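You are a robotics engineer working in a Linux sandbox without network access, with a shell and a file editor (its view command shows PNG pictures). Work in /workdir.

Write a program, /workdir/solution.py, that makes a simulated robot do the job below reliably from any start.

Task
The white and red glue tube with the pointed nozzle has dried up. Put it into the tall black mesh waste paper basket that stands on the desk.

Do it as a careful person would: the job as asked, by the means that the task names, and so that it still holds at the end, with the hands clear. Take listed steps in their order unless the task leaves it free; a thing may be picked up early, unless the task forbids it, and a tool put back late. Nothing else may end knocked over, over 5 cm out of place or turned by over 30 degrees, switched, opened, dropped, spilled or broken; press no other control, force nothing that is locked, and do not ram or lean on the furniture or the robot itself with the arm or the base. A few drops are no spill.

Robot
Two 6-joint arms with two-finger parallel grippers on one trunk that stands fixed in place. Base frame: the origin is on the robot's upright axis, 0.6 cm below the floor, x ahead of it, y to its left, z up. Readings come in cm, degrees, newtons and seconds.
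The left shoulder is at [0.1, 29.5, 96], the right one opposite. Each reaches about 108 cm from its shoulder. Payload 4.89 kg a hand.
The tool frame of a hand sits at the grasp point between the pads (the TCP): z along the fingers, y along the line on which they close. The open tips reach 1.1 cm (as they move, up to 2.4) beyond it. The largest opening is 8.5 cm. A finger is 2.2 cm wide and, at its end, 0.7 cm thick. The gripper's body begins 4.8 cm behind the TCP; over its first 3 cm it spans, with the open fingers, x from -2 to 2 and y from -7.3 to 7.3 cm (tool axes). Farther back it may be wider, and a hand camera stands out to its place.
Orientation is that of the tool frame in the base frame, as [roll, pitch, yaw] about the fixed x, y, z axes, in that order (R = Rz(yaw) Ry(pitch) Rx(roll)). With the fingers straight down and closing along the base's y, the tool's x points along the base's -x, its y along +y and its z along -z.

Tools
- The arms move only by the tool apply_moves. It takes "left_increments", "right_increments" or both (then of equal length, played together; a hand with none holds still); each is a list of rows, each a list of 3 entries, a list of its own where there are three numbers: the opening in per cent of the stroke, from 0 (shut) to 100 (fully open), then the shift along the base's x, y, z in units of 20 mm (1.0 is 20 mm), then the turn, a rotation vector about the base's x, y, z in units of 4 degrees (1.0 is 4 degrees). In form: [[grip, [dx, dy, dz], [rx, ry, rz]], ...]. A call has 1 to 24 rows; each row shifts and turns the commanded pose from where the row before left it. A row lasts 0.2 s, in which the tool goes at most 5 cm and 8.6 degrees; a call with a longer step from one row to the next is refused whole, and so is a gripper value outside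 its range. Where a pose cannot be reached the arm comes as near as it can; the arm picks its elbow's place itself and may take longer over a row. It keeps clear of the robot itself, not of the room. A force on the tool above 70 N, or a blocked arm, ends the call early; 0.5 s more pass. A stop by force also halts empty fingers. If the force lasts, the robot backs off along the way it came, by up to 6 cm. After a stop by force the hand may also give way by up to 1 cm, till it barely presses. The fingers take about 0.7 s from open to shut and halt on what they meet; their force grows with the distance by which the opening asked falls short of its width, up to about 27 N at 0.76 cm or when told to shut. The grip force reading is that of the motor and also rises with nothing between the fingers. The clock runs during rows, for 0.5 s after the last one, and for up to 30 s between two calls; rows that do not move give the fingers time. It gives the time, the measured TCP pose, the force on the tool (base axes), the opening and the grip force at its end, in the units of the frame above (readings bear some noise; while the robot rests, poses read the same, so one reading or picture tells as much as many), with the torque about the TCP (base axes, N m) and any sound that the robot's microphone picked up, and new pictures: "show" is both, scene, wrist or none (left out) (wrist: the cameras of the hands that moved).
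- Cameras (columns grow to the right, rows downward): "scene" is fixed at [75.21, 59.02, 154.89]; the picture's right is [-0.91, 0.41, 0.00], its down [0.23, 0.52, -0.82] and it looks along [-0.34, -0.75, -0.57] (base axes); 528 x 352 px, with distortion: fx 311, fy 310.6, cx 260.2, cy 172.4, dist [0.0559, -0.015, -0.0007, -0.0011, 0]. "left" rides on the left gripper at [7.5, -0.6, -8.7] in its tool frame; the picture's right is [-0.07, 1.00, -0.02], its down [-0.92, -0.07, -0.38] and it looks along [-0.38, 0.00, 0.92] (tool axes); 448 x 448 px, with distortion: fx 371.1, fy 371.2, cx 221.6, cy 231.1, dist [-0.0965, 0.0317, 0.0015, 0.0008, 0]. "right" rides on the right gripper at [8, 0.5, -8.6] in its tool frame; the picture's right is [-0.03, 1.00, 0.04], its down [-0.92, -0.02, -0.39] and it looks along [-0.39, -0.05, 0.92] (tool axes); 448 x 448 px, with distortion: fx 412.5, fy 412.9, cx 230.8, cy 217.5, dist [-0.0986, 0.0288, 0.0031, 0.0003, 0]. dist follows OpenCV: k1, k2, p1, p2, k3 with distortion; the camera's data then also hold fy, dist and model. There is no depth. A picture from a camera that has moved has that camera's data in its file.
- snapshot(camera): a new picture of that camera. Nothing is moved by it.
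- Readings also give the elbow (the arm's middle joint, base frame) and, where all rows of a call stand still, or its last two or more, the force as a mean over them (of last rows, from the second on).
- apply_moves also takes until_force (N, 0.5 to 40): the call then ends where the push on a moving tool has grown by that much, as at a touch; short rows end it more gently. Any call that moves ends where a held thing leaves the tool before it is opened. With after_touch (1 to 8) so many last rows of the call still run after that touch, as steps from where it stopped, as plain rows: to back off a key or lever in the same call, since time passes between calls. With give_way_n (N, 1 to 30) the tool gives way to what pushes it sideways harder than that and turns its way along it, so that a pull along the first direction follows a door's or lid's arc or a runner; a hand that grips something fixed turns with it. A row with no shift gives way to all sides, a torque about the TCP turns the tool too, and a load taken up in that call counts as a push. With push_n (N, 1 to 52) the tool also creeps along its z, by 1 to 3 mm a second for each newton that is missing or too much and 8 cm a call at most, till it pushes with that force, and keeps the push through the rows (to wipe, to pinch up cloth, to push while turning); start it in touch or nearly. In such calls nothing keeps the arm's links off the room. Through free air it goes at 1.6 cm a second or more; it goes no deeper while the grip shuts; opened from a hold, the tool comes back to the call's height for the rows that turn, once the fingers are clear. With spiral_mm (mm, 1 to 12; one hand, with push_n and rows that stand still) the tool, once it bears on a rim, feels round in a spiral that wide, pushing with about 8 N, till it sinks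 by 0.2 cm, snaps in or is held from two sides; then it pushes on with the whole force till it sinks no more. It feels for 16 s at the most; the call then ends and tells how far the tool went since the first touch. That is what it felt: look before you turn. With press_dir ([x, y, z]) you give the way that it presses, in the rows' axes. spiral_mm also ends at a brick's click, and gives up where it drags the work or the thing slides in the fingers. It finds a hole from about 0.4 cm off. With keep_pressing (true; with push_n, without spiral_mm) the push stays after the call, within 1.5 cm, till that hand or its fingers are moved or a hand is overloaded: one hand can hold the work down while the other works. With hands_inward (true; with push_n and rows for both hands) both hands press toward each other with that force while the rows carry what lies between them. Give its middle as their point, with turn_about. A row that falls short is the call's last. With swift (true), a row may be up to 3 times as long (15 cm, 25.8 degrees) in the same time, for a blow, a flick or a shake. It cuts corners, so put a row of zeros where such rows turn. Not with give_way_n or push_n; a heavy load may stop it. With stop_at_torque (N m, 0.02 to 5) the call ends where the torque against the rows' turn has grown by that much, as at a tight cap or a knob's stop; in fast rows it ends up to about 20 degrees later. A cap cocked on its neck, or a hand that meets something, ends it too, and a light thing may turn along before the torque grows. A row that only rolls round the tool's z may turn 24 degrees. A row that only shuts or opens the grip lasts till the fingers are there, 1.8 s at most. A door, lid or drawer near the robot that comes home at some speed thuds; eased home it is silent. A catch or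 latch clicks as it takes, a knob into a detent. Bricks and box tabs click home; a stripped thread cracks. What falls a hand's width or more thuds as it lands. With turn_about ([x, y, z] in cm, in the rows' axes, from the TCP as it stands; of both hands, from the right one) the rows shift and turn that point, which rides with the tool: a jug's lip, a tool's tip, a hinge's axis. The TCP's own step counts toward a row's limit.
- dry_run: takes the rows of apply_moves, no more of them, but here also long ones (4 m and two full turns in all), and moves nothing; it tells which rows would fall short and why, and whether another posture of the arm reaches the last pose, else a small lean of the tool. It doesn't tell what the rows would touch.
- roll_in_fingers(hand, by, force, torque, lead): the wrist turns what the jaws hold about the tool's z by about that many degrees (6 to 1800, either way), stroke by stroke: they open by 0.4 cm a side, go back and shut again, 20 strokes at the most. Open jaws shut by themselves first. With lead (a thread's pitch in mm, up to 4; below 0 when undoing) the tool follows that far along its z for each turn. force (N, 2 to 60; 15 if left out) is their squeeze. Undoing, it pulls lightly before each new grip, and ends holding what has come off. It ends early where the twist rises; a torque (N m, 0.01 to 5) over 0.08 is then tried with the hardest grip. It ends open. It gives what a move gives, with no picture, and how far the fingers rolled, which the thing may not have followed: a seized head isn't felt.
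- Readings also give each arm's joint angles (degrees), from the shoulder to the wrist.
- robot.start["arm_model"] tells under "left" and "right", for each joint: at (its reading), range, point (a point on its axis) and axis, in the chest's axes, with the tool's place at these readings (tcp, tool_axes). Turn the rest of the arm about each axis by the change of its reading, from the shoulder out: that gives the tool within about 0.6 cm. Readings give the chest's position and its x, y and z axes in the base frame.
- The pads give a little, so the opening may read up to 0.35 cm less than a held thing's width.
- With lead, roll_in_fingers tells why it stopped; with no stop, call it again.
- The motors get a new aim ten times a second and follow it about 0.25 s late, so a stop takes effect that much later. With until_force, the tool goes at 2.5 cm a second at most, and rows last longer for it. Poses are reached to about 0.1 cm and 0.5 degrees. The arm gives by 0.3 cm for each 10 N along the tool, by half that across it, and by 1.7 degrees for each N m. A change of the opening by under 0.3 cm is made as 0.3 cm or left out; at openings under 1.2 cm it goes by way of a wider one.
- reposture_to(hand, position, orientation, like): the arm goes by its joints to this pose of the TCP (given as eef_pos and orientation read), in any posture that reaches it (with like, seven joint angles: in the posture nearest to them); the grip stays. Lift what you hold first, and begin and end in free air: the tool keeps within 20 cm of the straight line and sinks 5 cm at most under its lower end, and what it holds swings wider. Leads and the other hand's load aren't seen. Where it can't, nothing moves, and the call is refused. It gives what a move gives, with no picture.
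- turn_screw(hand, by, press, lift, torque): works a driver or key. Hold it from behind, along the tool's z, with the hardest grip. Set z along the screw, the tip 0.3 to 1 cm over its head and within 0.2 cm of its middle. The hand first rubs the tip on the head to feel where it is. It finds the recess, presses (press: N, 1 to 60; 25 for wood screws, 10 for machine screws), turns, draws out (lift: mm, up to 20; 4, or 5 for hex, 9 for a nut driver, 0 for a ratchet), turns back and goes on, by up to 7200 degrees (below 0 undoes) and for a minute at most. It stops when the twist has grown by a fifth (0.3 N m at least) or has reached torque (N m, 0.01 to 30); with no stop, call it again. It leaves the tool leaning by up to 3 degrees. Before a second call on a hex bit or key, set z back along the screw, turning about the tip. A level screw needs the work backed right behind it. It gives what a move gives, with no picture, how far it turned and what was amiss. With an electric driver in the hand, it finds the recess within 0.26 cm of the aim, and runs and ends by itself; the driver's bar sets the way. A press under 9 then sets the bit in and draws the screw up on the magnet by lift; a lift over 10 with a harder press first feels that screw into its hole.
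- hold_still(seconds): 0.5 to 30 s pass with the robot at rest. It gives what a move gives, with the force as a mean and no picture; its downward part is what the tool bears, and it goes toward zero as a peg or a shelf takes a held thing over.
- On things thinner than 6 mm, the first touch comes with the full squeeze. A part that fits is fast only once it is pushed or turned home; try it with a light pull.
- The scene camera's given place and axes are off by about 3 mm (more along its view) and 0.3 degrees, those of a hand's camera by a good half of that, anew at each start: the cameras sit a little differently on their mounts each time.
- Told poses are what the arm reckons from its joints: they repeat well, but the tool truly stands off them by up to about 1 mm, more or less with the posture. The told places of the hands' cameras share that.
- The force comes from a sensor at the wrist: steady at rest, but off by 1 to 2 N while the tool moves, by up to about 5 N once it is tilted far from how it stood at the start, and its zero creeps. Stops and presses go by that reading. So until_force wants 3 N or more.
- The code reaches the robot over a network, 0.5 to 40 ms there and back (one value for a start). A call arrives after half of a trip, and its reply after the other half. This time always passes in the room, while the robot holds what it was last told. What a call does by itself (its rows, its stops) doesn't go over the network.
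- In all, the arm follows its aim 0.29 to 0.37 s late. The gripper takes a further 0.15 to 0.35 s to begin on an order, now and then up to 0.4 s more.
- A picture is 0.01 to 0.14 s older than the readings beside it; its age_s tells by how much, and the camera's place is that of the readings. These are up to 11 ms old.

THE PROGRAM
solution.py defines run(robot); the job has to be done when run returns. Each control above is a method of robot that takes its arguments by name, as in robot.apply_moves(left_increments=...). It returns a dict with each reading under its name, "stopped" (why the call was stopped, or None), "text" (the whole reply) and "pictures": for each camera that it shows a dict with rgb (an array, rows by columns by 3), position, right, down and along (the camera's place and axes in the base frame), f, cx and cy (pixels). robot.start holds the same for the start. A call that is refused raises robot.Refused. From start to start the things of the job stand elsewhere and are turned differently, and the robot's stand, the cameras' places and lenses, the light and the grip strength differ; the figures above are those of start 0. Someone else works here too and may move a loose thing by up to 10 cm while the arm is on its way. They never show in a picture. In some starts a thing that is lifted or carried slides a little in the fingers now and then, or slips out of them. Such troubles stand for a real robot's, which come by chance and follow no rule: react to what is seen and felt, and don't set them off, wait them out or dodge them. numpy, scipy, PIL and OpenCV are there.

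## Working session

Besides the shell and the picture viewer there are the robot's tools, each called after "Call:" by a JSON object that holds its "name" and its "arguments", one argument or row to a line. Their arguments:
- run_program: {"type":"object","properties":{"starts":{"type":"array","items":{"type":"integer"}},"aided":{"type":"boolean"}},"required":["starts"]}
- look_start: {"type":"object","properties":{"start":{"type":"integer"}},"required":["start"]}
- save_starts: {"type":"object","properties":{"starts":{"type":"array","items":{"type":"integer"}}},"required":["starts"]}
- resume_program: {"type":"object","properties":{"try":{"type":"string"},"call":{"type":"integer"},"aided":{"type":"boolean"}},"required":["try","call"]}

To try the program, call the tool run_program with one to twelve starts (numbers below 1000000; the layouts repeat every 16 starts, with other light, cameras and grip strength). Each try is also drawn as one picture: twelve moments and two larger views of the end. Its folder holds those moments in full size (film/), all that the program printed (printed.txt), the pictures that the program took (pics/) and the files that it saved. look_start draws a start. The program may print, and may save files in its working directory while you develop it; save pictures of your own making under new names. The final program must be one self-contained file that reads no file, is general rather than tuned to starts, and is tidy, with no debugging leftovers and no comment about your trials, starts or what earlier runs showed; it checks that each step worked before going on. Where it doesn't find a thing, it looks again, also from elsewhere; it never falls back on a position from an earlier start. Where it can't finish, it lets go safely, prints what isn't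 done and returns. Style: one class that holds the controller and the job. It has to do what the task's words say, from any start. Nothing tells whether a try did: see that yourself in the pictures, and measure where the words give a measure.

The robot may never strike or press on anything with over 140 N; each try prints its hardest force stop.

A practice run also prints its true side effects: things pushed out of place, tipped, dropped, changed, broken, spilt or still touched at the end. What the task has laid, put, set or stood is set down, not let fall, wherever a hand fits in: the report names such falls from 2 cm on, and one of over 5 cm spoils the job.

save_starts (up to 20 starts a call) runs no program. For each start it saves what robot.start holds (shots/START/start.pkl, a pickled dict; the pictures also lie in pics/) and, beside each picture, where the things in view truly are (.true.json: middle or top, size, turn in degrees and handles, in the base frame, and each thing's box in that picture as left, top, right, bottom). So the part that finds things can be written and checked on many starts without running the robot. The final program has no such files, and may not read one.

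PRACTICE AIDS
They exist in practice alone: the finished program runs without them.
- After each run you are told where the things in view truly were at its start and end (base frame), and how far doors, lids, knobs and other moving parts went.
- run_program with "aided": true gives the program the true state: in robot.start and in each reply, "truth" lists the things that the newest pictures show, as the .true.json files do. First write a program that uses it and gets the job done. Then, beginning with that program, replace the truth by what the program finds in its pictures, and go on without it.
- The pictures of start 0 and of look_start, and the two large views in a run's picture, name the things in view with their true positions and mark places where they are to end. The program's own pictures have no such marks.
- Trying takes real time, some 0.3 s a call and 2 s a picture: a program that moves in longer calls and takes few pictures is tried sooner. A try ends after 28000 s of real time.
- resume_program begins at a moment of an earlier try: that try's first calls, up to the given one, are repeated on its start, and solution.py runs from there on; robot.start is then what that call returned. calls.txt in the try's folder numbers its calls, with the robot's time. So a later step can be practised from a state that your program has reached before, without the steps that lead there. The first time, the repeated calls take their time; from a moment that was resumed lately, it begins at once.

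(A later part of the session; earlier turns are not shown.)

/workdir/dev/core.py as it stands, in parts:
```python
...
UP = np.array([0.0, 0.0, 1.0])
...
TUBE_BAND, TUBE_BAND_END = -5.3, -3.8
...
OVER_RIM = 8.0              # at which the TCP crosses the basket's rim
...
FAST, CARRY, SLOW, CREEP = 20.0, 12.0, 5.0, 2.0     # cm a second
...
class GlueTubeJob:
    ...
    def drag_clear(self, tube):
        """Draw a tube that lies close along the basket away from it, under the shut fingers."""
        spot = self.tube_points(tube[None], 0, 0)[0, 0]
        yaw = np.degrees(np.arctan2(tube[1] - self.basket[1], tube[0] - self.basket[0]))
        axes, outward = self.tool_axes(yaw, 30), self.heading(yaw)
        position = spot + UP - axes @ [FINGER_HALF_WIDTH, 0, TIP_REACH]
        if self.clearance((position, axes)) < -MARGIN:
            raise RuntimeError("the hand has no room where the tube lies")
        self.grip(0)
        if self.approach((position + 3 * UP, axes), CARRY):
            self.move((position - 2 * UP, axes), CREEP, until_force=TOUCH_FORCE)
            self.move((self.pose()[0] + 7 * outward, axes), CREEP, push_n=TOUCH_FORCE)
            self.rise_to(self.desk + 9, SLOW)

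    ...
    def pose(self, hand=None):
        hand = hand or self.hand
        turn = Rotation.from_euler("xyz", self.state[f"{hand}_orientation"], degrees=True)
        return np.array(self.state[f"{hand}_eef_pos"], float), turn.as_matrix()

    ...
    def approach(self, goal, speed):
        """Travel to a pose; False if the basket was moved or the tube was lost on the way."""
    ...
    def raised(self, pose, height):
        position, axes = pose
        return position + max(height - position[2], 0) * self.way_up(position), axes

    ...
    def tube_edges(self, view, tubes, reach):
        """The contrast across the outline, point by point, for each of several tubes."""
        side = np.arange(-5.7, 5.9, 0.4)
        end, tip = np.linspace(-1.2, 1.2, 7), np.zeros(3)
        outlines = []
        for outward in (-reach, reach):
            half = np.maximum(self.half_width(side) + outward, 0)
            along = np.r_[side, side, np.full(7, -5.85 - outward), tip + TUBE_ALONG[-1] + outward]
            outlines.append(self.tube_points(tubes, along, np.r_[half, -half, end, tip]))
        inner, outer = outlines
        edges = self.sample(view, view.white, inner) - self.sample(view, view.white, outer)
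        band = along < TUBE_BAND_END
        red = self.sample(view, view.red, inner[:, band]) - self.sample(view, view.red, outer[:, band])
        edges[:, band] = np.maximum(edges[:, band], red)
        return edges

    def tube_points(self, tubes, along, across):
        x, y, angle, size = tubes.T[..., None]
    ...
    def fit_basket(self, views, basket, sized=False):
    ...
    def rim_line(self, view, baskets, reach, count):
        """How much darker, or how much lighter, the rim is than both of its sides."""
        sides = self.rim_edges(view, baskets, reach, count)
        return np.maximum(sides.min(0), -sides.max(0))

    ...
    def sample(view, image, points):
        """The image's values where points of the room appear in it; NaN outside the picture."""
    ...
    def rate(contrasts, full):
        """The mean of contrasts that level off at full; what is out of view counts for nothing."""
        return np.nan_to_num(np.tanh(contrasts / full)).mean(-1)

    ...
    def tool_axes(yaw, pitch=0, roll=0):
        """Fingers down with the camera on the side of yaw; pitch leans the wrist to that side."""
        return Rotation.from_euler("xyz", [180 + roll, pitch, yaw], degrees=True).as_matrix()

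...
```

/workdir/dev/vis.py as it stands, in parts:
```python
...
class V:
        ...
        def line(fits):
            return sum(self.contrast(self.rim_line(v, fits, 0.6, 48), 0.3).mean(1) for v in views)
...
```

```bash
cd /workdir && cat dev/debug.py && cat dev/placetest.py && cat dev/tp.py && cat runs/018_start160/log.txt | cut -c1-220 | head -120
```

```text
# ======== development wrapper ========
import time as _time
np.set_printoptions(precision=2, suppress=True, linewidth=250)
def _log(*a):
    with open('log.txt', 'a') as f: print(*a, file=f)
def _fmt(v):
    if isinstance(v, SimpleNamespace): return 'view'
    if isinstance(v, np.ndarray) and v.shape == (3, 3): return 'R' + str(Rotation.from_matrix(v).as_euler('xyz', degrees=True).round())
    if isinstance(v, (list, tuple)): return '(' + ' '.join(_fmt(x) for x in v) + ')'
    if isinstance(v, (float, np.floating)): return '%.2f' % v
    return str(v)
class _Spy:
    def __init__(s, r): s.r = r; s.start = r.start; s.Refused = r.Refused; s.keys = set(r.start); s.T = {}; s.truth(r.start)
    def truth(s, st):
        T = [t for t in st.get('truth') or [] if t['name'] in ('glue tube', 'waste paper basket')]
        for t in T: s.T[t['name'][0]] = t
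        return [(t['name'][0], t['centre'], t.get('yaw', 0) + 90, t.get('tilt')) if t['name'][0] == 'g' else ('w', t['centre'][:2], t['foot_top_z'], t['size'][0] / 2) for t in T] or ''
    def snapshot(s, **k):
        st = s.r.snapshot(**k); _log('      snap', k['camera'], s.truth(st)); return st
    def hold_still(s, **k):
        st = s.r.hold_still(**k); _log('    hold', st['t'], 'g', st['left_finger_gap'], st['left_finger_force'], st.get('heard')); return st
    def apply_moves(s, **k):
        st = s.r.apply_moves(**k); h = 'left' if 'left_increments' in k else 'right'
        extra = {a: b for a, b in st.items() if a not in s.keys and 'mean force' not in a and 'joints allow' not in a and 'as was asked' not in str(b)}
        stop = st['stopped'] or ''
        if 'as was asked' in stop: stop = 'TOUCH'
        _log('    mv', h[0], st['t'], st[h + '_eef_pos'], st[h + '_orientation'], 'F', st[h + '_wrist_force'], 'g', st[h + '_finger_gap'], st[h + '_finger_force'], stop, extra or '')
        if set(extra) - {'heard', 'stops so far'} or stop not in ('', 'TOUCH'): print('EVENT', st['t'], st[h + '_eef_pos'], stop[:130], [a for a in extra if 'stop' not in a])
        return st
def _trace(name):
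    f = getattr(GlueTubeJob, name)
    def g(self, *a, **k):
        t = _time.process_time(); r = f(self, *a, **k)
        more = (self.basket, self.desk) if 'basket' in name else ''
        _log(name, '->', _fmt(r), _fmt(more), '%.1fs' % (_time.process_time() - t))
        if name == 'plan_release':
            low = r[0][2] + np.min(self.load[:, :3] @ r[1][2] - self.load[:, 3]) - self.desk - .5
            print('release', _fmt(r), 'gap %.1f' % low)
        if name == 'locate_tube': print('tube', _fmt(r))
        if name == 'pick_up' and not r: print('FAILED', name, self.state['t'])
        if name == 'basket_moved' and r: print('BASKET MOVED', self.basket)
        return r
    setattr(GlueTubeJob, name, g)
for _n in ('locate_basket', 'measure_basket', 'basket_moved', 'locate_tube', 'find_tube', 'follow_tube', 'pick_up', 'deliver', 'drag_clear', 'plan_grasp', 'plan_entry', 'plan_release'): _trace(_n)
def _scores(name, caller):
    import sys
    f = getattr(GlueTubeJob, name)
    def g(self, *a, **k):
        r = f(self, *a, **k)
        if sys._getframe(1).f_code.co_name in caller: _log('      ', name, '%.2f' % r)
        return r
    setattr(GlueTubeJob, name, g)
_scores('tube_match', ('follow_tube',)); _scores('basket_match', ('basket_moved', '<genexpr>'))
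def run(robot):
    GlueTubeJob(_Spy(robot)).run()

# test only: first lay the tube at an awkward place, or falsify what the program believes
def run(robot):
    spy = _Spy(robot); j = GlueTubeJob(spy)
    c = np.array(spy.T['w']['centre'][:2]); lay = int(np.argmin(np.linalg.norm(LAYOUT - c, axis=1)))
    kind, *a = CASES[lay]; print('case', lay, kind, a)
    if kind == 'place':
        r, bearing, rel = a
        j.measure_basket(j.locate_basket()); tube = j.locate_tube(False); j.let_go(); assert j.pick_up(tube)
        j.rise_to(j.desk + 7, SLOW)
        p0, R0 = j.taken_at; c0 = np.r_[tube[:2], 0]
        best = []
        for rel2 in (rel, rel + 180):
            Z = Rotation.from_euler('z', bearing + rel2 - tube[2], degrees=True).as_matrix()
            c1 = np.r_[j.basket[:2], 0] + max(r, 20.5) * j.heading(bearing)
            pose = (c1 + Z @ (p0 - c0), Z @ R0); best.append((min(j.clearance(pose), 2.5) - pose[1][0, 0], pose, c1))
        _, pose, c1 = max(best, key=lambda b: b[0]); j.taken_at = pose
        if bearing < 0:
            j.move((j.basket[:3] + [-18, -45, 30], j.tool_axes(200)), hand='right')
            opts = [(c1 + (j.desk + h) * UP, j.tool_axes(j.yaw_to_arm(c1), p)) for h in range(3, 40) for p in range(0, 50, 5)]
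            j.travel(next(o for o in opts if j.way_is_clear([o, j.raised(o, j.basket[2] + 8)], 2)), CARRY); j.let_go(); j.rise_to(j.basket[2] + 8)
        j.clear_hand()
        if r < 20.5:
            out = j.heading(bearing); axes = j.tool_axes(bearing, 20)
            tip = c1 + (j.desk + 1.2) * UP - TIP_REACH * axes[:, 2]
            j.travel((tip + 4.5 * out + 5 * UP, axes)); j.move((tip + 4.5 * out, axes), SLOW)
            j.move((tip + (r - 20.5 + 0.6) * out, axes), CREEP); j.move((tip + 4 * out + 3 * UP, axes), SLOW)
        j.travel(j.beside_basket(-14, 27)); j.move((np.array([36, 13, 128.]), j.tool_axes(180)))
        j.move((np.array([36, -14, 130.]), j.tool_axes(180)), hand='right')
        st = dict(j.state); st['arm_model'] = robot.start['arm_model']
        st['pictures'] = {k: spy.snapshot(camera=k)['pictures'][k] for k in ('left', 'right', 'scene')}
        print('placed', spy.T['g']['centre'], spy.T['g']['yaw'] + 90, '%.1f' % np.linalg.norm(spy.T['g']['centre'][:2] - c), st['t'])
        spy.start = st; j = GlueTubeJob(spy)
    elif kind == 'basket':
        real = j.measure_basket
        def measure(v):
            real(v); j.basket[:2] += a; j.park('right')
        j.measure_basket = measure
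    elif kind == 'tube':
        real = j.locate_tube
        j.locate_tube = lambda may_be_inside: real(may_be_inside) + (0 if may_be_inside else np.array([*a, 0]))
    j.run()
LAYOUT = np.array([[49.9,-14.2],[51.3,-9.5],[47,-10.1],[51.8,-19.7],[56.5,-10.6],[52.1,-16.5],[51.9,-5.9],[49.1,-5.5],[54.4,-11],[54.1,-23.1],[54.2,-14.7],[52.4,-16],[52.1,-22.3],[49.2,-12.8],[51,-24],[54.1,-24.8]])
CASES = {0: ('place', 12.3, 85, 90), 1: ('place', 13.5, 100, 90), 2: ('place', 21, -75, 40), 3: ('basket', 0, -10), 4: ('basket', -8, 6), 6: ('tube', -7, 7, 40),
         7: ('place', 14.8, 90, 90), 8: ('basket', 9, -2), 9: ('place', 19, 50, 90), 10: ('tube', 1.5, 1.5, 15), 12: ('place', 11.6, 70, 90), 13: ('place', 21, -70, 90), 15: ('basket', 0, 10)}
import sys,pickle,json,time,numpy as np
from core import *
np.set_printoptions(precision=1,suppress=True,linewidth=200)
E=lambda R:Rotation.from_matrix(R).as_euler('xyz',degrees=True).round()
for s in range(16):
    d=pickle.load(open(f'shots/{s}/start.pkl','rb'))
    T={t['name']:t for c in ('scene','left','right') for t in json.load(open(f'shots/{s}/pics/000_{c}.true.json'))['things']}
    g,b=T['glue tube'],T['waste paper basket']
    v=GlueTubeJob(SimpleNamespace(start=d)); v.basket=np.array(b['centre'][:2]+[b['foot_top_z'][1],b['size'][0]/2]); v.desk=b['foot_top_z'][0]
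    if s==0:
        print({k:(x if k!='balls' else x[-1]) for k,x in vars(v.arms['left']).items()})
        for h in ('right','left'):
            v.hand=h; B,sl=v.arm_balls(v.pose()); print(B[[0,4,10,-1]],sl,np.array(d['arm_model'][h]['point'])[3:6]+[0,0,96])
    t0=np.array(g['centre'][:2]+[g['yaw']+90,g['size'][1]/12.5]); t=time.time()
    p=v.plan_grasp(t0); v.load=v.tube_balls(t0,(p[0]+.35*UP,p[1])); e=v.plan_entry(); r=v.plan_release(e)
    print(s,p[0],E(p[1]),'entry',E(e[1]),'rel',r[0]-v.basket[:3],E(r[1]),'gap %.1f'%(r[0][2]+np.min(v.load[:,:3]@r[1][2]-v.load[:,3])-v.desk-.5),'%.1fs'%(time.time()-t))
locate_basket -> view ([ 50.05 -14.35 107.35  13.03] 76.60) 0.6s
    mv r 3.9 [36.91, -42.48, 134.34] [-179.9, 21.3, -115.2] F [-0.1, -0.2, 0.3] g 8.51 0.1  
      snap right [('g', [52.8, 14.1, 77.3], -53.0, 7), ('w', [49.9, -14.2], [76.6, 107.4], 12.95)]
       basket_match 0.87
       basket_match 0.66
measure_basket -> None ([ 49.75 -14.11 107.45  12.95] 76.63) 0.5s
      snap left [('g', [52.8, 14.1, 77.3], -53.0, 7), ('w', [49.9, -14.2], [76.6, 107.4], 12.95)]
find_tube -> (0.97 [ 52.97  13.86 306.9    1.03])  0.2s
locate_tube -> [ 52.97  13.86 306.9    1.03]  0.3s
    mv l 6.4 [34.15, 18.46, 129.89] [180.0, 0.0, -180.0] F [-0.3, -0.7, -0.6] g 4.74 0.1  
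plan_grasp -> ([53.71 12.87 78.75] R[180.   0. 127.])  0.0s
    mv l 9.6 [53.71, 12.84, 92.72] [-179.8, -0.2, 126.9] F [-0.2, 0.0, 0.3] g 4.74 0.2  
      snap right [('g', [52.8, 14.1, 77.3], -53.0, 7), ('w', [49.9, -14.2], [76.6, 107.4], 12.95)]
       basket_match 0.71
basket_moved -> False ([ 49.75 -14.11 107.45  12.95] 76.63) 0.0s
      snap left [('g', [52.8, 14.1, 77.3], -53.0, 7), ('w', [49.9, -14.2], [76.6, 107.4], 12.95)]
       tube_match 1.00
follow_tube -> [ 52.85  13.88 307.1    1.03]  0.0s
plan_grasp -> ([53.59 12.89 78.75] R[180.   0. 127.])  0.0s
    mv l 11.7 [53.62, 12.9, 82.75] [180.0, 0.3, 126.9] F [0.1, -0.4, 0.1] g 4.74 0.0  
      snap right [('g', [52.8, 14.1, 77.3], -53.0, 7), ('w', [49.9, -14.2], [76.6, 107.4], 12.95)]
       basket_match 0.73
basket_moved -> False ([ 49.75 -14.11 107.45  12.95] 76.63) 0.0s
      snap left [('g', [52.8, 14.1, 77.3], -53.0, 7), ('w', [49.9, -14.2], [76.6, 107.4], 12.95)]
       tube_match 1.00
follow_tube -> [ 52.85  13.84 306.9    1.04]  0.0s
plan_grasp -> ([53.6  12.84 78.75] R[180.   0. 127.])  0.0s
    mv l 12.9 [53.61, 12.9, 82.08] [179.5, 0.1, 126.9] F [-0.1, -0.5, 0.1] g 4.74 0.0  
    mv l 15.8 [53.68, 12.89, 78.74] [-179.8, -0.2, 127.0] F [-0.1, -0.7, 1.0] g 4.74 0.1 TOUCH 
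    mv l 16.9 [53.54, 12.85, 79.04] [-180.0, 0.2, 127.0] F [0.2, -1.0, -0.5] g 4.74 0.1  
    mv l 18.7 [53.54, 12.86, 79.06] [-180.0, 0.2, 127.0] F [0.0, -0.9, 0.1] g 2.37 7.1  
    mv l 20.3 [53.54, 12.86, 79.07] [-180.0, 0.2, 127.0] F [0.2, -0.6, -0.4] g 2.21 22.1  
pick_up -> True  0.2s
    mv l 22.3 [53.53, 12.87, 83.58] [-180.0, 0.3, 127.0] F [0.1, -0.6, -1.3] g 2.21 22.7  
    mv l 24.7 [52.75, 6.8, 85.61] [179.9, -0.2, 174.8] F [0.3, 0.3, -1.0] g 2.21 22.6  
    mv l 29.1 [52.89, 6.13, 79.06] [179.8, -0.1, 175.3] F [-0.2, -0.8, 1.1] g 2.21 22.7  
    mv l 30.7 [52.89, 6.13, 79.06] [179.8, -0.1, 175.3] F [-0.2, -0.6, -0.1] g 4.67 0.0  
    mv l 34.1 [53.35, 9.35, 106.65] [179.8, -0.1, 175.3] F [-0.1, -0.6, -1.2] g 4.67 0.1  
    mv l 37.9 [51.92, 11.44, 84.85] [-179.9, 20.3, 84.7] F [0.1, -0.6, 0.2] g 4.67 0.1  
    mv l 40.0 [51.98, 11.51, 79.7] [-179.9, 19.8, 85.2] F [0.3, -0.8, 0.8] g 4.67 0.0  
    mv l 45.4 [51.28, 2.4, 79.77] [-179.8, 19.8, 85.2] F [0.3, 0.2, 1.7] g 4.67 0.1  
    mv l 47.8 [51.04, -0.51, 79.78] [-179.9, 19.8, 85.1] F [0.7, 0.9, 3.2] g 4.67 0.8  
    mv l 51.2 [51.99, 11.02, 82.75] [-180.0, 20.1, 84.7] F [-0.3, -1.1, -0.6] g 4.67 0.0  
    mv l 54.6 [35.81, 12.93, 115.43] [-179.9, 0.5, 154.3] F [0.7, -0.2, -0.4] g 4.67 0.1  
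    mv l 56.4 [35.98, 12.95, 127.93] [179.8, -0.3, -179.7] F [0.1, -0.5, -0.9] g 4.67 0.1  
    mv r 59.6 [35.99, -13.95, 130.1] [-180.0, -0.1, 179.8] F [-0.6, -0.9, 0.3] g 8.51 0.1  
      snap left [('g', [50.4, -2.1, 77.3], -25.0, 7), ('w', [49.8, -14.5], [76.6, 107.4], 12.95)]
      snap right [('g', [50.4, -2.1, 77.3], -25.0, 7), ('w', [49.8, -14.5], [76.6, 107.4], 12.95)]
      snap scene [('g', [50.4, -2.1, 77.3], -25.0, 7), ('w', [49.8, -14.5], [76.6, 107.4], 12.95)]
locate_basket -> view ([ 50.14 -14.71 107.4   12.94] 76.51) 0.7s
    mv r 63.5 [37.06, -42.83, 134.38] [-179.7, 21.0, -114.7] F [-0.4, 0.2, 0.2] g 8.51 0.1  
      snap right [('g', [50.4, -2.1, 77.3], -25.0, 7), ('w', [49.8, -14.5], [76.6, 107.4], 12.95)]
       basket_match 0.83
       basket_match 0.92
measure_basket -> None ([ 49.75 -14.45 107.46  12.91] 76.54) 0.5s
      snap left [('g', [50.4, -2.1, 77.3], -25.0, 7), ('w', [49.8, -14.5], [76.6, 107.4], 12.95)]
find_tube -> (0.89 [ 50.63  -2.29 335.2    1.02])  0.2s
locate_tube -> [ 50.63  -2.29 335.2    1.02]  0.2s
    mv l 65.4 [35.97, 12.96, 127.95] [179.8, -0.3, -179.8] F [-0.6, -0.8, -0.5] g 4.67 0.1  
plan_grasp -> None  0.1s
    mv l 67.2 [35.97, 12.96, 127.95] [179.8, -0.3, -179.8] F [-0.2, -0.7, -0.5] g 0.0 44.8  
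    mv l 72.4 [50.68, -2.14, 83.72] [-179.9, 29.8, 85.8] F [0.4, -0.5, 0.2] g 0.0 44.8  
      snap right [('g', [50.4, -2.1, 77.3], -25.0, 7), ('w', [49.8, -15.1], [76.6, 107.4], 12.95)]
       basket_match 0.83
basket_moved -> True ([ 49.65 -15.1  107.46  12.91] 76.54) 0.0s
drag_clear -> None  0.0s
    mv l 74.2 [50.67, -2.14, 83.74] [-179.9, 30.0, 85.8] F [-0.1, -0.4, 0.3] g 4.67 0.0  
    mv l 77.2 [50.84, 0.6, 106.45] [-179.9, 30.0, 85.8] F [0.2, -0.9, -1.0] g 4.67 0.1  
      snap left [('g', [50.4, -2.1, 77.3], -25.0, 7), ('w', [49.9, -15.2], [76.6, 107.4], 12.95)]
find_tube -> (0.13 [ 39.52 -24.22 102.6    0.98])  0.2s
      snap scene [('g', [50.4, -2.1, 77.3], -25.0, 7), ('w', [49.9, -15.2], [76.6, 107.4], 12.95)]
find_tube -> (0.87 [ 50.91  -2.71 334.7    1.03])  0.2s
locate_tube -> [ 50.91  -2.71 334.7    1.03]  0.4s
plan_grasp -> None  0.1s
    mv l 79.7 [50.85, 0.59, 106.45] [-179.9, 30.0, 85.8] F [0.0, -0.9, -0.8] g 0.0 44.4  
    mv l 82.7 [50.96, -2.67, 83.68] [179.9, 30.2, 84.4] F [0.1, -0.5, 0.1] g 0.0 44.4  
      snap right [('g', [50.4, -2.1, 77.3], -25.0, 7), ('w', [49.9, -16.0], [76.6, 107.4], 12.95)]
       basket_match 0.82
basket_moved -> True ([ 49.75 -15.95 107.46  12.91] 76.54) 0.0s
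drag_clear -> None  0.0s
    mv l 84.6 [50.97, -2.65, 83.7] [179.9, 30.2, 84.4] F [-0.2, -0.8, 0.0] g 4.74 0.1  
    mv l 87.5 [51.31, 0.12, 106.5] [179.9, 30.2, 84.4] F [0.2, -0.7, -0.2] g 4.74 0.1  
      snap left [('g', [50.4, -2.1, 77.3], -25.0, 7), ('w', [49.9, -16.0], [76.6, 107.4], 12.95)]
find_tube -> (0.24 [ 62.95 -66.81 275.1    1.23])  0.2s
      snap scene [('g', [50.4, -2.1, 77.3], -25.0, 7), ('w', [49.9, -16.0], [76.6, 107.4], 12.95)]
find_tube -> (0.87 [ 50.93  -2.71 334.4    1.02])  0.2s
locate_tube -> [ 50.93  -2.71 334.4    1.02]  0.5s
plan_grasp -> None  0.1s
    mv l 89.9 [51.32, 0.11, 106.48] [179.9, 30.2, 84.4] F [-0.1, -0.8, -0.1] g 0.0 44.6  
    mv l 92.9 [50.84, -2.65, 83.67] [179.8, 29.7, 84.7] F [-0.2, -1.0, 0.2] g 0.0 44.5  
      snap right [('g', [50.4, -2.1, 77.3], -25.0, 7), ('w', [49.9, -16.0], [76.6, 107.4], 12.95)]
       basket_match 0.81
basket_moved -> False ([ 49.75 -15.95 107.46  12.91] 76.54) 0.0s
    mv l 95.5 [50.95, -2.62, 80.93] [-179.8, 30.1, 84.9] F [0.2, -1.0, 0.4] g 0.0 44.7 TOUCH 
    mv l 100.0 [51.53, 3.91, 80.79] [179.7, 30.5, 84.5] F [-1.4, -4.3, 12.2] g 0.0 44.4  
    mv l 102.0 [51.51, 4.51, 85.06] [180.0, 29.8, 85.2] F [-0.1, -1.1, -0.8] g 0.0 45.1  
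drag_clear -> None  0.1s
    mv l 103.8 [51.51, 4.51, 85.05] [180.0, 29.8, 85.2] F [-0.3, -1.3, -0.7] g 4.64 0.0  
    mv l 106.8 [51.71, 7.14, 106.55] [180.0, 29.8, 85.2] F [-0.2, -1.3, -0.7] g 4.64 0.0  
      snap left [('g', [50.9, 4.5, 77.3], -24.0, 7), ('w', [49.9, -16.0], [76.6, 107.4], 12.95)]
find_tube -> (0 [ 18.96 -51.98  64.     0.75])  0.2s
      snap scene [('g', [50.9, 4.5, 77.3], -24.0, 7), ('w', [49.9, -16.0], [76.6, 107.4], 12.95)]
find_tube -> (0.89 [ 51.29   4.05 336.1    1.05])  0.2s
locate_tube -> [ 51.29   4.05 336.1    1.05]  0.4s
plan_grasp -> ([52.45  3.54 78.66] R[180.   0. 156.])  0.0s
plan_grasp -> ([52.45  3.54 78.66] R[180.   0. 156.])  0.0s
    mv l 110.8 [52.58, 5.2, 92.62] [-179.8, 0.4, 155.7] F [-0.2, -0.6, 0.1] g 4.64 0.0  
      snap right [('g', [50.9, 4.5, 77.3], -24.0, 7), ('w', [49.9, -16.0], [76.6, 107.4], 12.95)]
       basket_match 0.83
basket_moved -> False ([ 49.75 -16.   107.46  12.91] 76.54) 0.0s
      snap left [('g', [50.9, 4.5, 77.3], -24.0, 7), ('w', [49.9, -16.0], [76.6, 107.4], 12.95)]
       tube_match 0.99
follow_tube -> [ 51.15   4.31 335.7    1.04]  0.0s
plan_grasp -> ([52.28  3.8  78.66] R[180.   0. 156.])  0.0s
    mv l 112.9 [52.37, 4.31, 82.67] [-179.9, -0.1, 155.7] F [0.0, -0.9, 0.2] g 4.64 0.1  
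      snap right [('g', [50.9, 4.5, 77.3], -24.0, 7), ('w', [49.9, -16.0], [76.6, 107.4], 12.95)]
       basket_match 0.78
basket_moved -> False ([ 49.75 -16.   107.46  12.91] 76.54) 0.0s
      snap left [('g', [50.9, 4.5, 77.3], -24.0, 7), ('w', [49.9, -16.0], [76.6, 107.4], 12.95)]
       tube_match 1.00
```

```bash
cd /workdir && sed -n 262,470p dev/core.py
```

```text
    def plan_entry(self):
        """The pose over the basket's middle, leaning outward only as far as the reach demands."""
        for pitch in range(0, 46, 5):
            axes = self.release_axes(pitch)
            pose = (self.basket[:3] + OVER_RIM * UP - axes[:, 0] * [1, 1, 0], axes)
            if self.clearance(pose) >= MARGIN:
                return pose
        raise RuntimeError("the basket is out of reach")

    def plan_release(self, entry):
        """The pose in the basket that brings the tube lowest and has a clear way from the entry."""
        yaw = self.yaw_to_arm(self.basket[:3])
        options = []
        for pitch in range(-25, 46, 5):
            axes = self.release_axes(pitch)
            hang = np.min(self.load[:, :3] @ axes[2] - self.load[:, 3])
            for offset, depth in itertools.product(range(-4, 7), np.arange(2, 22, 0.5)):
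                position = self.basket[:3] + offset * self.heading(yaw) - depth * UP
                fall = position[2] + hang - self.desk - FLOOR_THICKNESS
                if fall > -0.5:
                    options.append((fall + 0.2 * abs(offset), (position, axes)))
        for _, pose in sorted(options, key=lambda option: option[0]):
            if self.way_is_clear([pose, entry]):
                return pose
        raise RuntimeError("the hand does not fit into the basket")

    def release_axes(self, pitch):
        """The wrist leaning toward the arm by pitch, twisted to turn the flat end away from it."""
        axes = self.tool_axes(self.yaw_to_arm(self.basket[:3]), pitch)
        flat_end, camera_side = self.load[0], self.pose()[1][:, 0]
        twist = np.copysign(160, camera_side @ axes[:, 1]) if flat_end[0] > 0 else 0
        return axes @ Rotation.from_euler("z", twist, degrees=True).as_matrix()

    def beside_basket(self, ahead=0, outward=27):
        position = self.basket[:3] + [ahead, outward * SIDE[self.hand], OVER_RIM]
        return position, self.tool_axes(self.yaw_to_arm(position))

    def way_up(self, position):
        """The shift for each cm of height: straight up, but away from the basket close beside it."""
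        away = (position - self.basket[:3]) * [1, 1, 0]
        distance = np.linalg.norm(away)
        beside = 0.8 * self.basket[3] < distance < self.basket[3] + 12
        return UP + 0.12 * away / distance if beside else UP

    def measure_arm(self, hand):
        """The arm's dimensions from its model, and the balls that cover its hand and camera."""
        model, camera = self.state["arm_model"][hand], self.state["pictures"][hand]
        base, shoulder, _, elbow, forearm, wrist, _ = np.array(model["point"])
        across, tool = np.array(model["axis"][1]), np.array(model["axis"][6])
        tcp = np.array(model["tcp"])
        hub = tcp + tool * ((wrist - tcp) @ tool)
        position, axes = self.pose(hand)
        housing = (camera["position"] - 1.4 * np.array(camera["along"]) - position) @ axes
        return SimpleNamespace(
            base=base + self.state["chest position"],
            upper=np.linalg.norm(np.cross(elbow - shoulder, across)),
            lower=np.linalg.norm(forearm - elbow),
            hub_back=np.linalg.norm(hub - tcp), hub_link=np.linalg.norm(hub - wrist),
            hub_side=(hub - base) @ across, forearm_side=(forearm - wrist) @ across,
            twist_limit=model["range"][6][1],
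            balls=np.vstack([HAND_BALLS, [*housing, CAMERA_RADIUS]]))

    def yaw_to_arm(self, hub):
        """The direction from the wrist's hub back along the arm."""
        arm = self.arms[self.hand]
        x, y, _ = hub - arm.base
        aside = np.clip(arm.hub_side / np.hypot(x, y), -1, 1)
        return 180 + np.degrees(np.arctan2(y, x) - np.arcsin(aside))

    def arm_balls(self, pose):
        """Balls that cover the wrist and forearm, and how far the arm is from its limits."""
        arm, (position, axes) = self.arms[self.hand], pose
        hub = position - arm.hub_back * axes[:, 2]
        across = self.heading(self.yaw_to_arm(hub) - 90)
        link = np.cross(across, axes[:, 2])
        link /= np.linalg.norm(link)
        wrist = hub + arm.hub_link * link
        span = wrist - arm.hub_side * across - arm.base
        length = np.linalg.norm(span)
        cos = np.clip((length ** 2 + arm.lower ** 2 - arm.upper ** 2) / (2 * length * arm.lower), -1, 1)
        to_elbow = (np.sqrt(1 - cos ** 2) * np.cross(span, across) - cos * span) / length
        forearm = wrist + arm.forearm_side * across
        links = ((hub, wrist, WRIST_RADIUS, 5), (wrist, forearm, WRIST_RADIUS, 6),
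                 (forearm, forearm + arm.lower * to_elbow, FOREARM_RADIUS, 14))
        balls = np.vstack([np.linspace([*a, radius], [*b, radius], n) for a, b, radius, n in links])
        twist = np.degrees(np.arccos(np.clip(link @ axes[:, 0], -1, 1)))
        return balls, min(5 * (arm.upper + arm.lower - length - 1), arm.twist_limit - twist - 6)

    def clearance(self, pose):
        """The least room that arm, hand and load have, to the basket's wall or the arm's limits."""
        arm, slack = self.arm_balls(pose)
        hand = self.arms[self.hand].balls
        if self.load is not None:
            hand = np.vstack([hand, self.load])
        centres = np.vstack([pose[0] + hand[:, :3] @ pose[1].T, arm[:, :3]])
        x, y, top, radius = self.basket
        foot = np.array([FOOT_RATIO * radius, self.desk])
        wall = np.array([radius, top]) - RIM_HALF_WIDTH - foot
        points = np.column_stack([np.hypot(centres[:, 0] - x, centres[:, 1] - y), centres[:, 2]])
        nearest = foot + np.clip((points - foot) @ wall / (wall @ wall), 0, 1)[:, None] * wall
        gaps = np.linalg.norm(points - nearest, axis=1) - np.r_[hand[:, 3], arm[:, 3]]
        return min(gaps.min() - RIM_HALF_WIDTH, slack)

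    def way_is_clear(self, poses, margin=MARGIN):
        for start, goal in zip(poses, poses[1:]):
            if self.clearance(start) < margin:
                return False
            shares = np.linspace(0, 1, self.count_steps(start, goal, 1.5, 6) + 1)[1:]
            if any(self.clearance(pose) < margin for pose in self.between(start, goal, shares)):
                return False
        return True

    def tube_balls(self, tube, pose):
        along = np.array([-6, -6, -3.5, -3.5, -1, 2, 4, 5.8])
        across = np.array([-1.3, 1.3, -0.8, 0.8, 0, 0, 0, 0])
        radii = [0.4, 0.4, 0.7, 0.7, 1.1, 1.1, 0.6, 0.4]
        centres = self.tube_points(tube[None], along, across)[0]
        return np.column_stack([(centres - pose[0]) @ pose[1], radii])

    # ---------------------------------------------------------------- motion

    def pose(self, hand=None):
        hand = hand or self.hand
        turn = Rotation.from_euler("xyz", self.state[f"{hand}_orientation"], degrees=True)
        return np.array(self.state[f"{hand}_eef_pos"], float), turn.as_matrix()

    def send(self, hand, steps, **options):
        """Play (shift, turn) steps as rows; False if the robot stopped early."""
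        grip = float(np.clip(100 * self.opening[hand] / STROKE, 0, 100))
        rows = [[grip, (shift / ROW_CM).tolist(),
                 (turn.as_rotvec(degrees=True) / ROW_DEGREES).tolist()] for shift, turn in steps]
        for first in range(0, len(rows), MAX_ROWS):
            part = {f"{hand}_increments": rows[first:first + MAX_ROWS]}
            self.state = self.robot.apply_moves(**part, **options)
            if self.state["stopped"]:
                return False
        return True

    def move(self, goal, speed=FAST, hand=None, **options):
        """Go straight to a pose with a soft start and end; True if the hand got there."""
        hand = hand or self.hand
        start = self.pose(hand)
        count = self.count_steps(start, goal, speed * ROW_SECONDS, 8)
        poses = self.between(start, goal, np.clip(np.arange(-0.5, count + 2) / count, 0, 1))
        steps = [(after[0] - before[0], Rotation.from_matrix(after[1] @ before[1].T))
                 for before, after in zip(poses, poses[1:])]
        whole = self.send(hand, steps, **options)
        return whole and np.linalg.norm(self.pose(hand)[0] - goal[0]) < 1

    def travel(self, goal, speed=FAST):
        """Go to a pose, over the height of the rim if the straight way is not clear."""
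        start = self.pose()
        over_start, over_goal = (self.raised(pose, self.basket[2] + OVER_RIM) for pose in (start, goal))
        routes = ([goal], [over_goal, goal], [over_start, goal], [over_start, over_goal, goal],
                  [over_start, self.beside_basket(), over_goal, goal])
        at_ends = min(self.clearance(start), self.clearance(goal))
        for margin, route in itertools.product((3 * MARGIN, MARGIN), routes):
            if self.way_is_clear([start] + route, min(margin, at_ends) - 0.4):
                return all(self.move(pose, speed) for pose in route)
        raise RuntimeError("there is no clear way round the basket")

    def approach(self, goal, speed):
        """Travel to a pose; False if the basket was moved or the tube was lost on the way."""
        arrived = self.travel(goal, speed)
        if not arrived:
            self.state = self.robot.hold_still(seconds=1)
        if self.basket_moved() or (self.load is not None and not self.holding()):
            return False
        if not arrived:
            raise RuntimeError("something is in the arm's way")
        return True

    def raised(self, pose, height):
        position, axes = pose
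        return position + max(height - position[2], 0) * self.way_up(position), axes

    def rise_to(self, height, speed=CARRY):
        return self.move(self.raised(self.pose(), height), speed)

    def park(self, hand, distance=WATCH_DISTANCE):
        """Put a hand out of the way, high on its own side, with its camera on the basket."""
        yaw = 180 - 65 * SIDE[hand]
        position = self.basket[:3] + distance * self.heading(yaw) + 27 * UP
        self.move((position, self.tool_axes(yaw, distance - 10)), hand=hand)

    def grip(self, opening):
        self.opening[self.hand] = opening
        self.send(self.hand, [(np.zeros(3), Rotation.identity())] * 3)

    def let_go(self):
        self.load = None
        if self.opening[self.hand] != OPENING:
            self.grip(OPENING)

    def holding(self):
        gap, force = (self.state[f"{self.hand}_finger_{name}"] for name in ("gap", "force"))
        return self.load is not None and force > HOLD_FORCE and 0.8 < gap < 3.4

    # ---------------------------------------------------------------- seeing the tube

    def find_tube(self, view):
        """Try the tube's outline at each red or white spot of the desk; the best (score, tube)."""
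        grid = self.desk_grid(0.4) + 0.5 * UP
        angles = np.arange(0, 360, 7.5)
        guesses = []
        for image, blur, places in ((view.red, 1.3, [TUBE_BAND]), (view.white, 2.5, [-3, -1, 1])):
            top = self.sample(view, image, grid)
            seen = np.float32(np.isfinite(top))
```

```bash
cd /workdir && PYTHONPATH=dev python dev/tp.py; ls runs | tail -20
```

```text
014_start131
014_start132
015_start128
015_start136
016_start144
016_start145
016_start146
016_start147
016_start148
016_start149
017_start160
017_start161
017_start162
017_start163
017_start164
017_start166
018_start160
018_start162
018_start170
018_start172Traceback (most recent call last):
  File "/workdir/dev/tp.py", line 2, in <module>
    from core import *
  File "/workdir/dev/core.py", line 6, in <module>
    import cv2
ModuleNotFoundError: No module named 'cv2'
```

```bash
cd /workdir && echo $PYTHONPATH; python dev/tp.py
```

```text
{'base': array([ 6., 42., 96.]), 'upper': np.float64(42.495822823711244), 'lower': np.float64(39.19869768244858), 'hub_back': np.float64(24.21019774193736), 'hub_link': np.float64(9.990688784789418), 'hub_side': np.float64(-13.399209649279122), 'forearm_side': np.float64(12.70459), 'twist_limit': 175.0, 'balls': array([ 8.1, -0.6, -9.8,  2.4])}
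[[ 36.1 -14.2 156.9   5.4]
 [ 26.9 -18.2 156.9   5.4]
 [ 32.  -29.9 156.9   5.4]
 [  0.5 -43.7 138.1   6. ]] 66.99242027305651 [[  0.5 -43.6 138.1]
 [ 32.  -29.9 156.9]
 [ 26.9 -18.2 156.9]]
[[ 36.6  12.8 150.7   5.4]
 [ 27.6  17.1 150.7   5.4]
 [ 33.   28.5 150.7   5.4]
 [ -0.5  44.3 137.9   6. ]] 91.07810021646128 [[ -0.6  44.3 137.9]
 [ 33.   28.5 150.7]
 [ 27.6  17.  150.7]]
0 [53.5 13.1 78.7] [180.   0. 127.] entry [-180.    0.  -61.] rel [ -3.    2.6 -18.5] [173.  19. -62.] gap 6.6 0.2s
1 [49.5 17.6 77.7] [ 180.    0. -148.] entry [180.   0. 143.] rel [ -1.6   1.2 -18.5] [180. -20. 143.] gap 4.3 0.1s
2 [45.  17.6 77.3] [180.   0.  99.] entry [180.   0. 140.] rel [ -1.5   1.3 -18.5] [180. -20. 140.] gap 4.5 0.1s
3 [57.4 15.4 78.6] [ 180.    0. -125.] entry [180.   0. 137.] rel [ -2.2   2.1 -18.5] [180. -25. 137.] gap 5.5 0.1s
4 [51.1 25.2 77.4] [180.  -0. 124.] entry [180.   0. 144.] rel [ -0.8   0.6 -18.5] [180. -20. 144.] gap 6.6 0.1s
5 [39.2 14.4 79. ] [180.   0. 109.] entry [180.   0. 139.] rel [ -0.8   0.7 -18.5] [180. -20. 139.] gap 3.9 0.1s
6 [54.  26.  77.1] [-180.    0.  -92.] entry [180.   0. 145.] rel [ -1.6   1.1 -18.5] [180. -20. 145.] gap 4.0 0.1s
7 [42.4 22.2 78.6] [180.   0. 142.] entry [-180.    0.  -56.] rel [ -2.4   1.8 -18.5] [177.   9. -56.] gap 4.4 0.2s
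8 [54.  15.3 78.8] [180.   0. 147.] entry [180.   0. -57.] rel [ -3.2   2.4 -19. ] [175.  14. -57.] gap 6.2 0.2s
9 [60.9 12.  78.4] [180.   0.  95.] entry [180.   5. 136.] rel [ -0.7   0.7 -18.5] [180. -20. 136.] gap 5.4 0.1s
10 [42.6 13.  77.9] [180.   0.  92.] entry [180.   0. 141.] rel [ -0.8   0.6 -18.5] [180. -20. 141.] gap 4.2 0.1s
11 [51.7  6.6 79. ] [180.   0. 174.] entry [180.   0. -61.] rel [ -2.3   2.  -18. ] [178.   5. -61.] gap 7.8 0.2s
12 [53.8 11.7 77.9] [ 180.    0. -125.] entry [180.   0. -65.] rel [ -2.8   2.8 -18.5] [171.  23. -66.] gap 5.7 0.1s
13 [41.4 25.6 77.5] [180.   0. -93.] entry [180.   0. 139.] rel [ -0.8   0.7 -18.5] [180. -20. 139.] gap 3.5 0.1s
14 [40.7 25.5 78.1] [ 180.    0. -175.] entry [180.   5. 134.] rel [ -2.1   2.2 -18.5] [180. -25. 134.] gap 4.4 0.1s
15 [50.9  0.1 77.5] [180.   0. 175.] entry [-178.   -5.  -65.] rel [ -2.1   2.1 -18.5] [177.   9. -65.] gap 7.1 0.2s
```

```bash
cd /workdir && cp dev/core.py dev/core_v2.py && python - <<'E'
s=open('dev/core.py').read()
def rep(a,b):
    global s
    assert s.count(a)==1,a
    s=s.replace(a,b)
rep("if self.approach((position + 3 * UP, axes), CARRY):","if self.approach(self.raised((position, axes), position[2] + 3), CARRY):")
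open('dev/core.py','w').write(s)
E
awk 'length>100{print FILENAME": "FNR": "$0}' dev/core.py; wc -l dev/core.py; python -m pyflakes dev/core.py 2>&1 | head
python - <<'E'
import re
s=open('/workdir/dev/core.py').read()
for n in set(re.findall(r'\b[A-Z][A-Z_]{1,}\b',s)):
    if len(re.findall(r'\b'+n+r'\b',s))<2: print('unused',n)
for n in re.findall(r'def (\w+)',s):
    if len(re.findall(r'\b'+n+r'\b',s))<2: print('unused',n)
E
```

```text
dev/core.py: 301:         """The shift for each cm of height: straight up, but away from the basket close beside it."""
dev/core.py: 342:         cos = np.clip((length ** 2 + arm.lower ** 2 - arm.upper ** 2) / (2 * length * arm.lower), -1, 1)
dev/core.py: 415:         over_start, over_goal = (self.raised(pose, self.basket[2] + OVER_RIM) for pose in (start, goal))
dev/core.py: 539:         red = self.sample(view, view.red, inner[:, band]) - self.sample(view, view.red, outer[:, band])
dev/core.py: 573:             rims = sum(self.rate(self.rim_line(view, foot + offsets, 0.6, 30), 0.3) for view in views)
dev/core.py: 652:         """A camera's data and its picture as logarithms, whose differences ignore light and cast."""
dev/core.py: 672:         column = view.focal[0] * (x * gain + 2 * p1 * x * y + p2 * (r2 + 2 * x * x)) + view.centre[0]
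dev/core.py: 720:         return [(row[:3], self.tool_axes(*row[3:])) for row in first + np.outer(shares, last - first)]
728 dev/core.py
python3.13: No module named pyflakes
unused __init__
```

```bash
cd /workdir && python - <<'E'
s=open('dev/core.py').read()
def rep(a,b):
    global s
    assert s.count(a)==1,a
    s=s.replace(a,b)
rep('"""The shift for each cm of height: straight up, but away from the basket close beside it."""',
    '"""The shift for each cm of height: straight up, but slanting away beside the basket."""')
rep("""        cos = np.clip((length ** 2 + arm.lower ** 2 - arm.upper ** 2) / (2 * length * arm.lower), -1, 1)
""","""        cos = np.clip((length + (arm.lower ** 2 - arm.upper ** 2) / length) / arm.lower / 2, -1, 1)
""")
rep("""        start = self.pose()
        over_start, over_goal = (self.raised(pose, self.basket[2] + OVER_RIM) for pose in (start, goal))
""","""        start, height = self.pose(), self.basket[2] + OVER_RIM
        over_start, over_goal = self.raised(start, height), self.raised(goal, height)
""")
rep("""        inner, outer = outlines
        edges = self.sample(view, view.white, inner) - self.sample(view, view.white, outer)
        band = along < TUBE_BAND_END
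        red = self.sample(view, view.red, inner[:, band]) - self.sample(view, view.red, outer[:, band])
        edges[:, band] = np.maximum(edges[:, band], red)
""","""        band = along < TUBE_BAND_END
        white_inside, white_outside = (self.sample(view, view.white, line) for line in outlines)
        red_inside, red_outside = (self.sample(view, view.red, line[:, band]) for line in outlines)
        edges = white_inside - white_outside
        edges[:, band] = np.maximum(edges[:, band], red_inside - red_outside)
""")
rep("""            rims = sum(self.rate(self.rim_line(view, foot + offsets, 0.6, 30), 0.3) for view in views)
            basket = self.fit_basket(views, foot + offsets[rims.argmax()])
""","""            baskets = foot + offsets
            rims = sum(self.rate(self.rim_line(view, baskets, 0.6, 30), 0.3) for view in views)
            basket = self.fit_basket(views, baskets[rims.argmax()])
""")
rep('''"""A camera's data and its picture as logarithms, whose differences ignore light and cast."""''',
    '''"""A camera's data and its picture as logarithms, whose differences ignore the lighting."""''')
rep("""        column = view.focal[0] * (x * gain + 2 * p1 * x * y + p2 * (r2 + 2 * x * x)) + view.centre[0]
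        row = view.focal[1] * (y * gain + 2 * p2 * x * y + p1 * (r2 + 2 * y * y)) + view.centre[1]
""","""        (fx, fy), (cx, cy) = view.focal, view.centre
        column = cx + fx * (x * gain + 2 * p1 * x * y + p2 * (r2 + 2 * x * x))
        row = cy + fy * (y * gain + 2 * p2 * x * y + p1 * (r2 + 2 * y * y))
""")
rep("""        return [(row[:3], self.tool_axes(*row[3:])) for row in first + np.outer(shares, last - first)]
""","""        rows = first + np.outer(shares, last - first)
        return [(row[:3], self.tool_axes(*row[3:])) for row in rows]
""")
open('dev/core.py','w').write(s)
E
awk 'length>100{print FILENAME": "FNR": "$0}' dev/core.py; cat dev/core.py dev/debug.py > solution.py; python -c "import solution"
```

```text
(no output)
```

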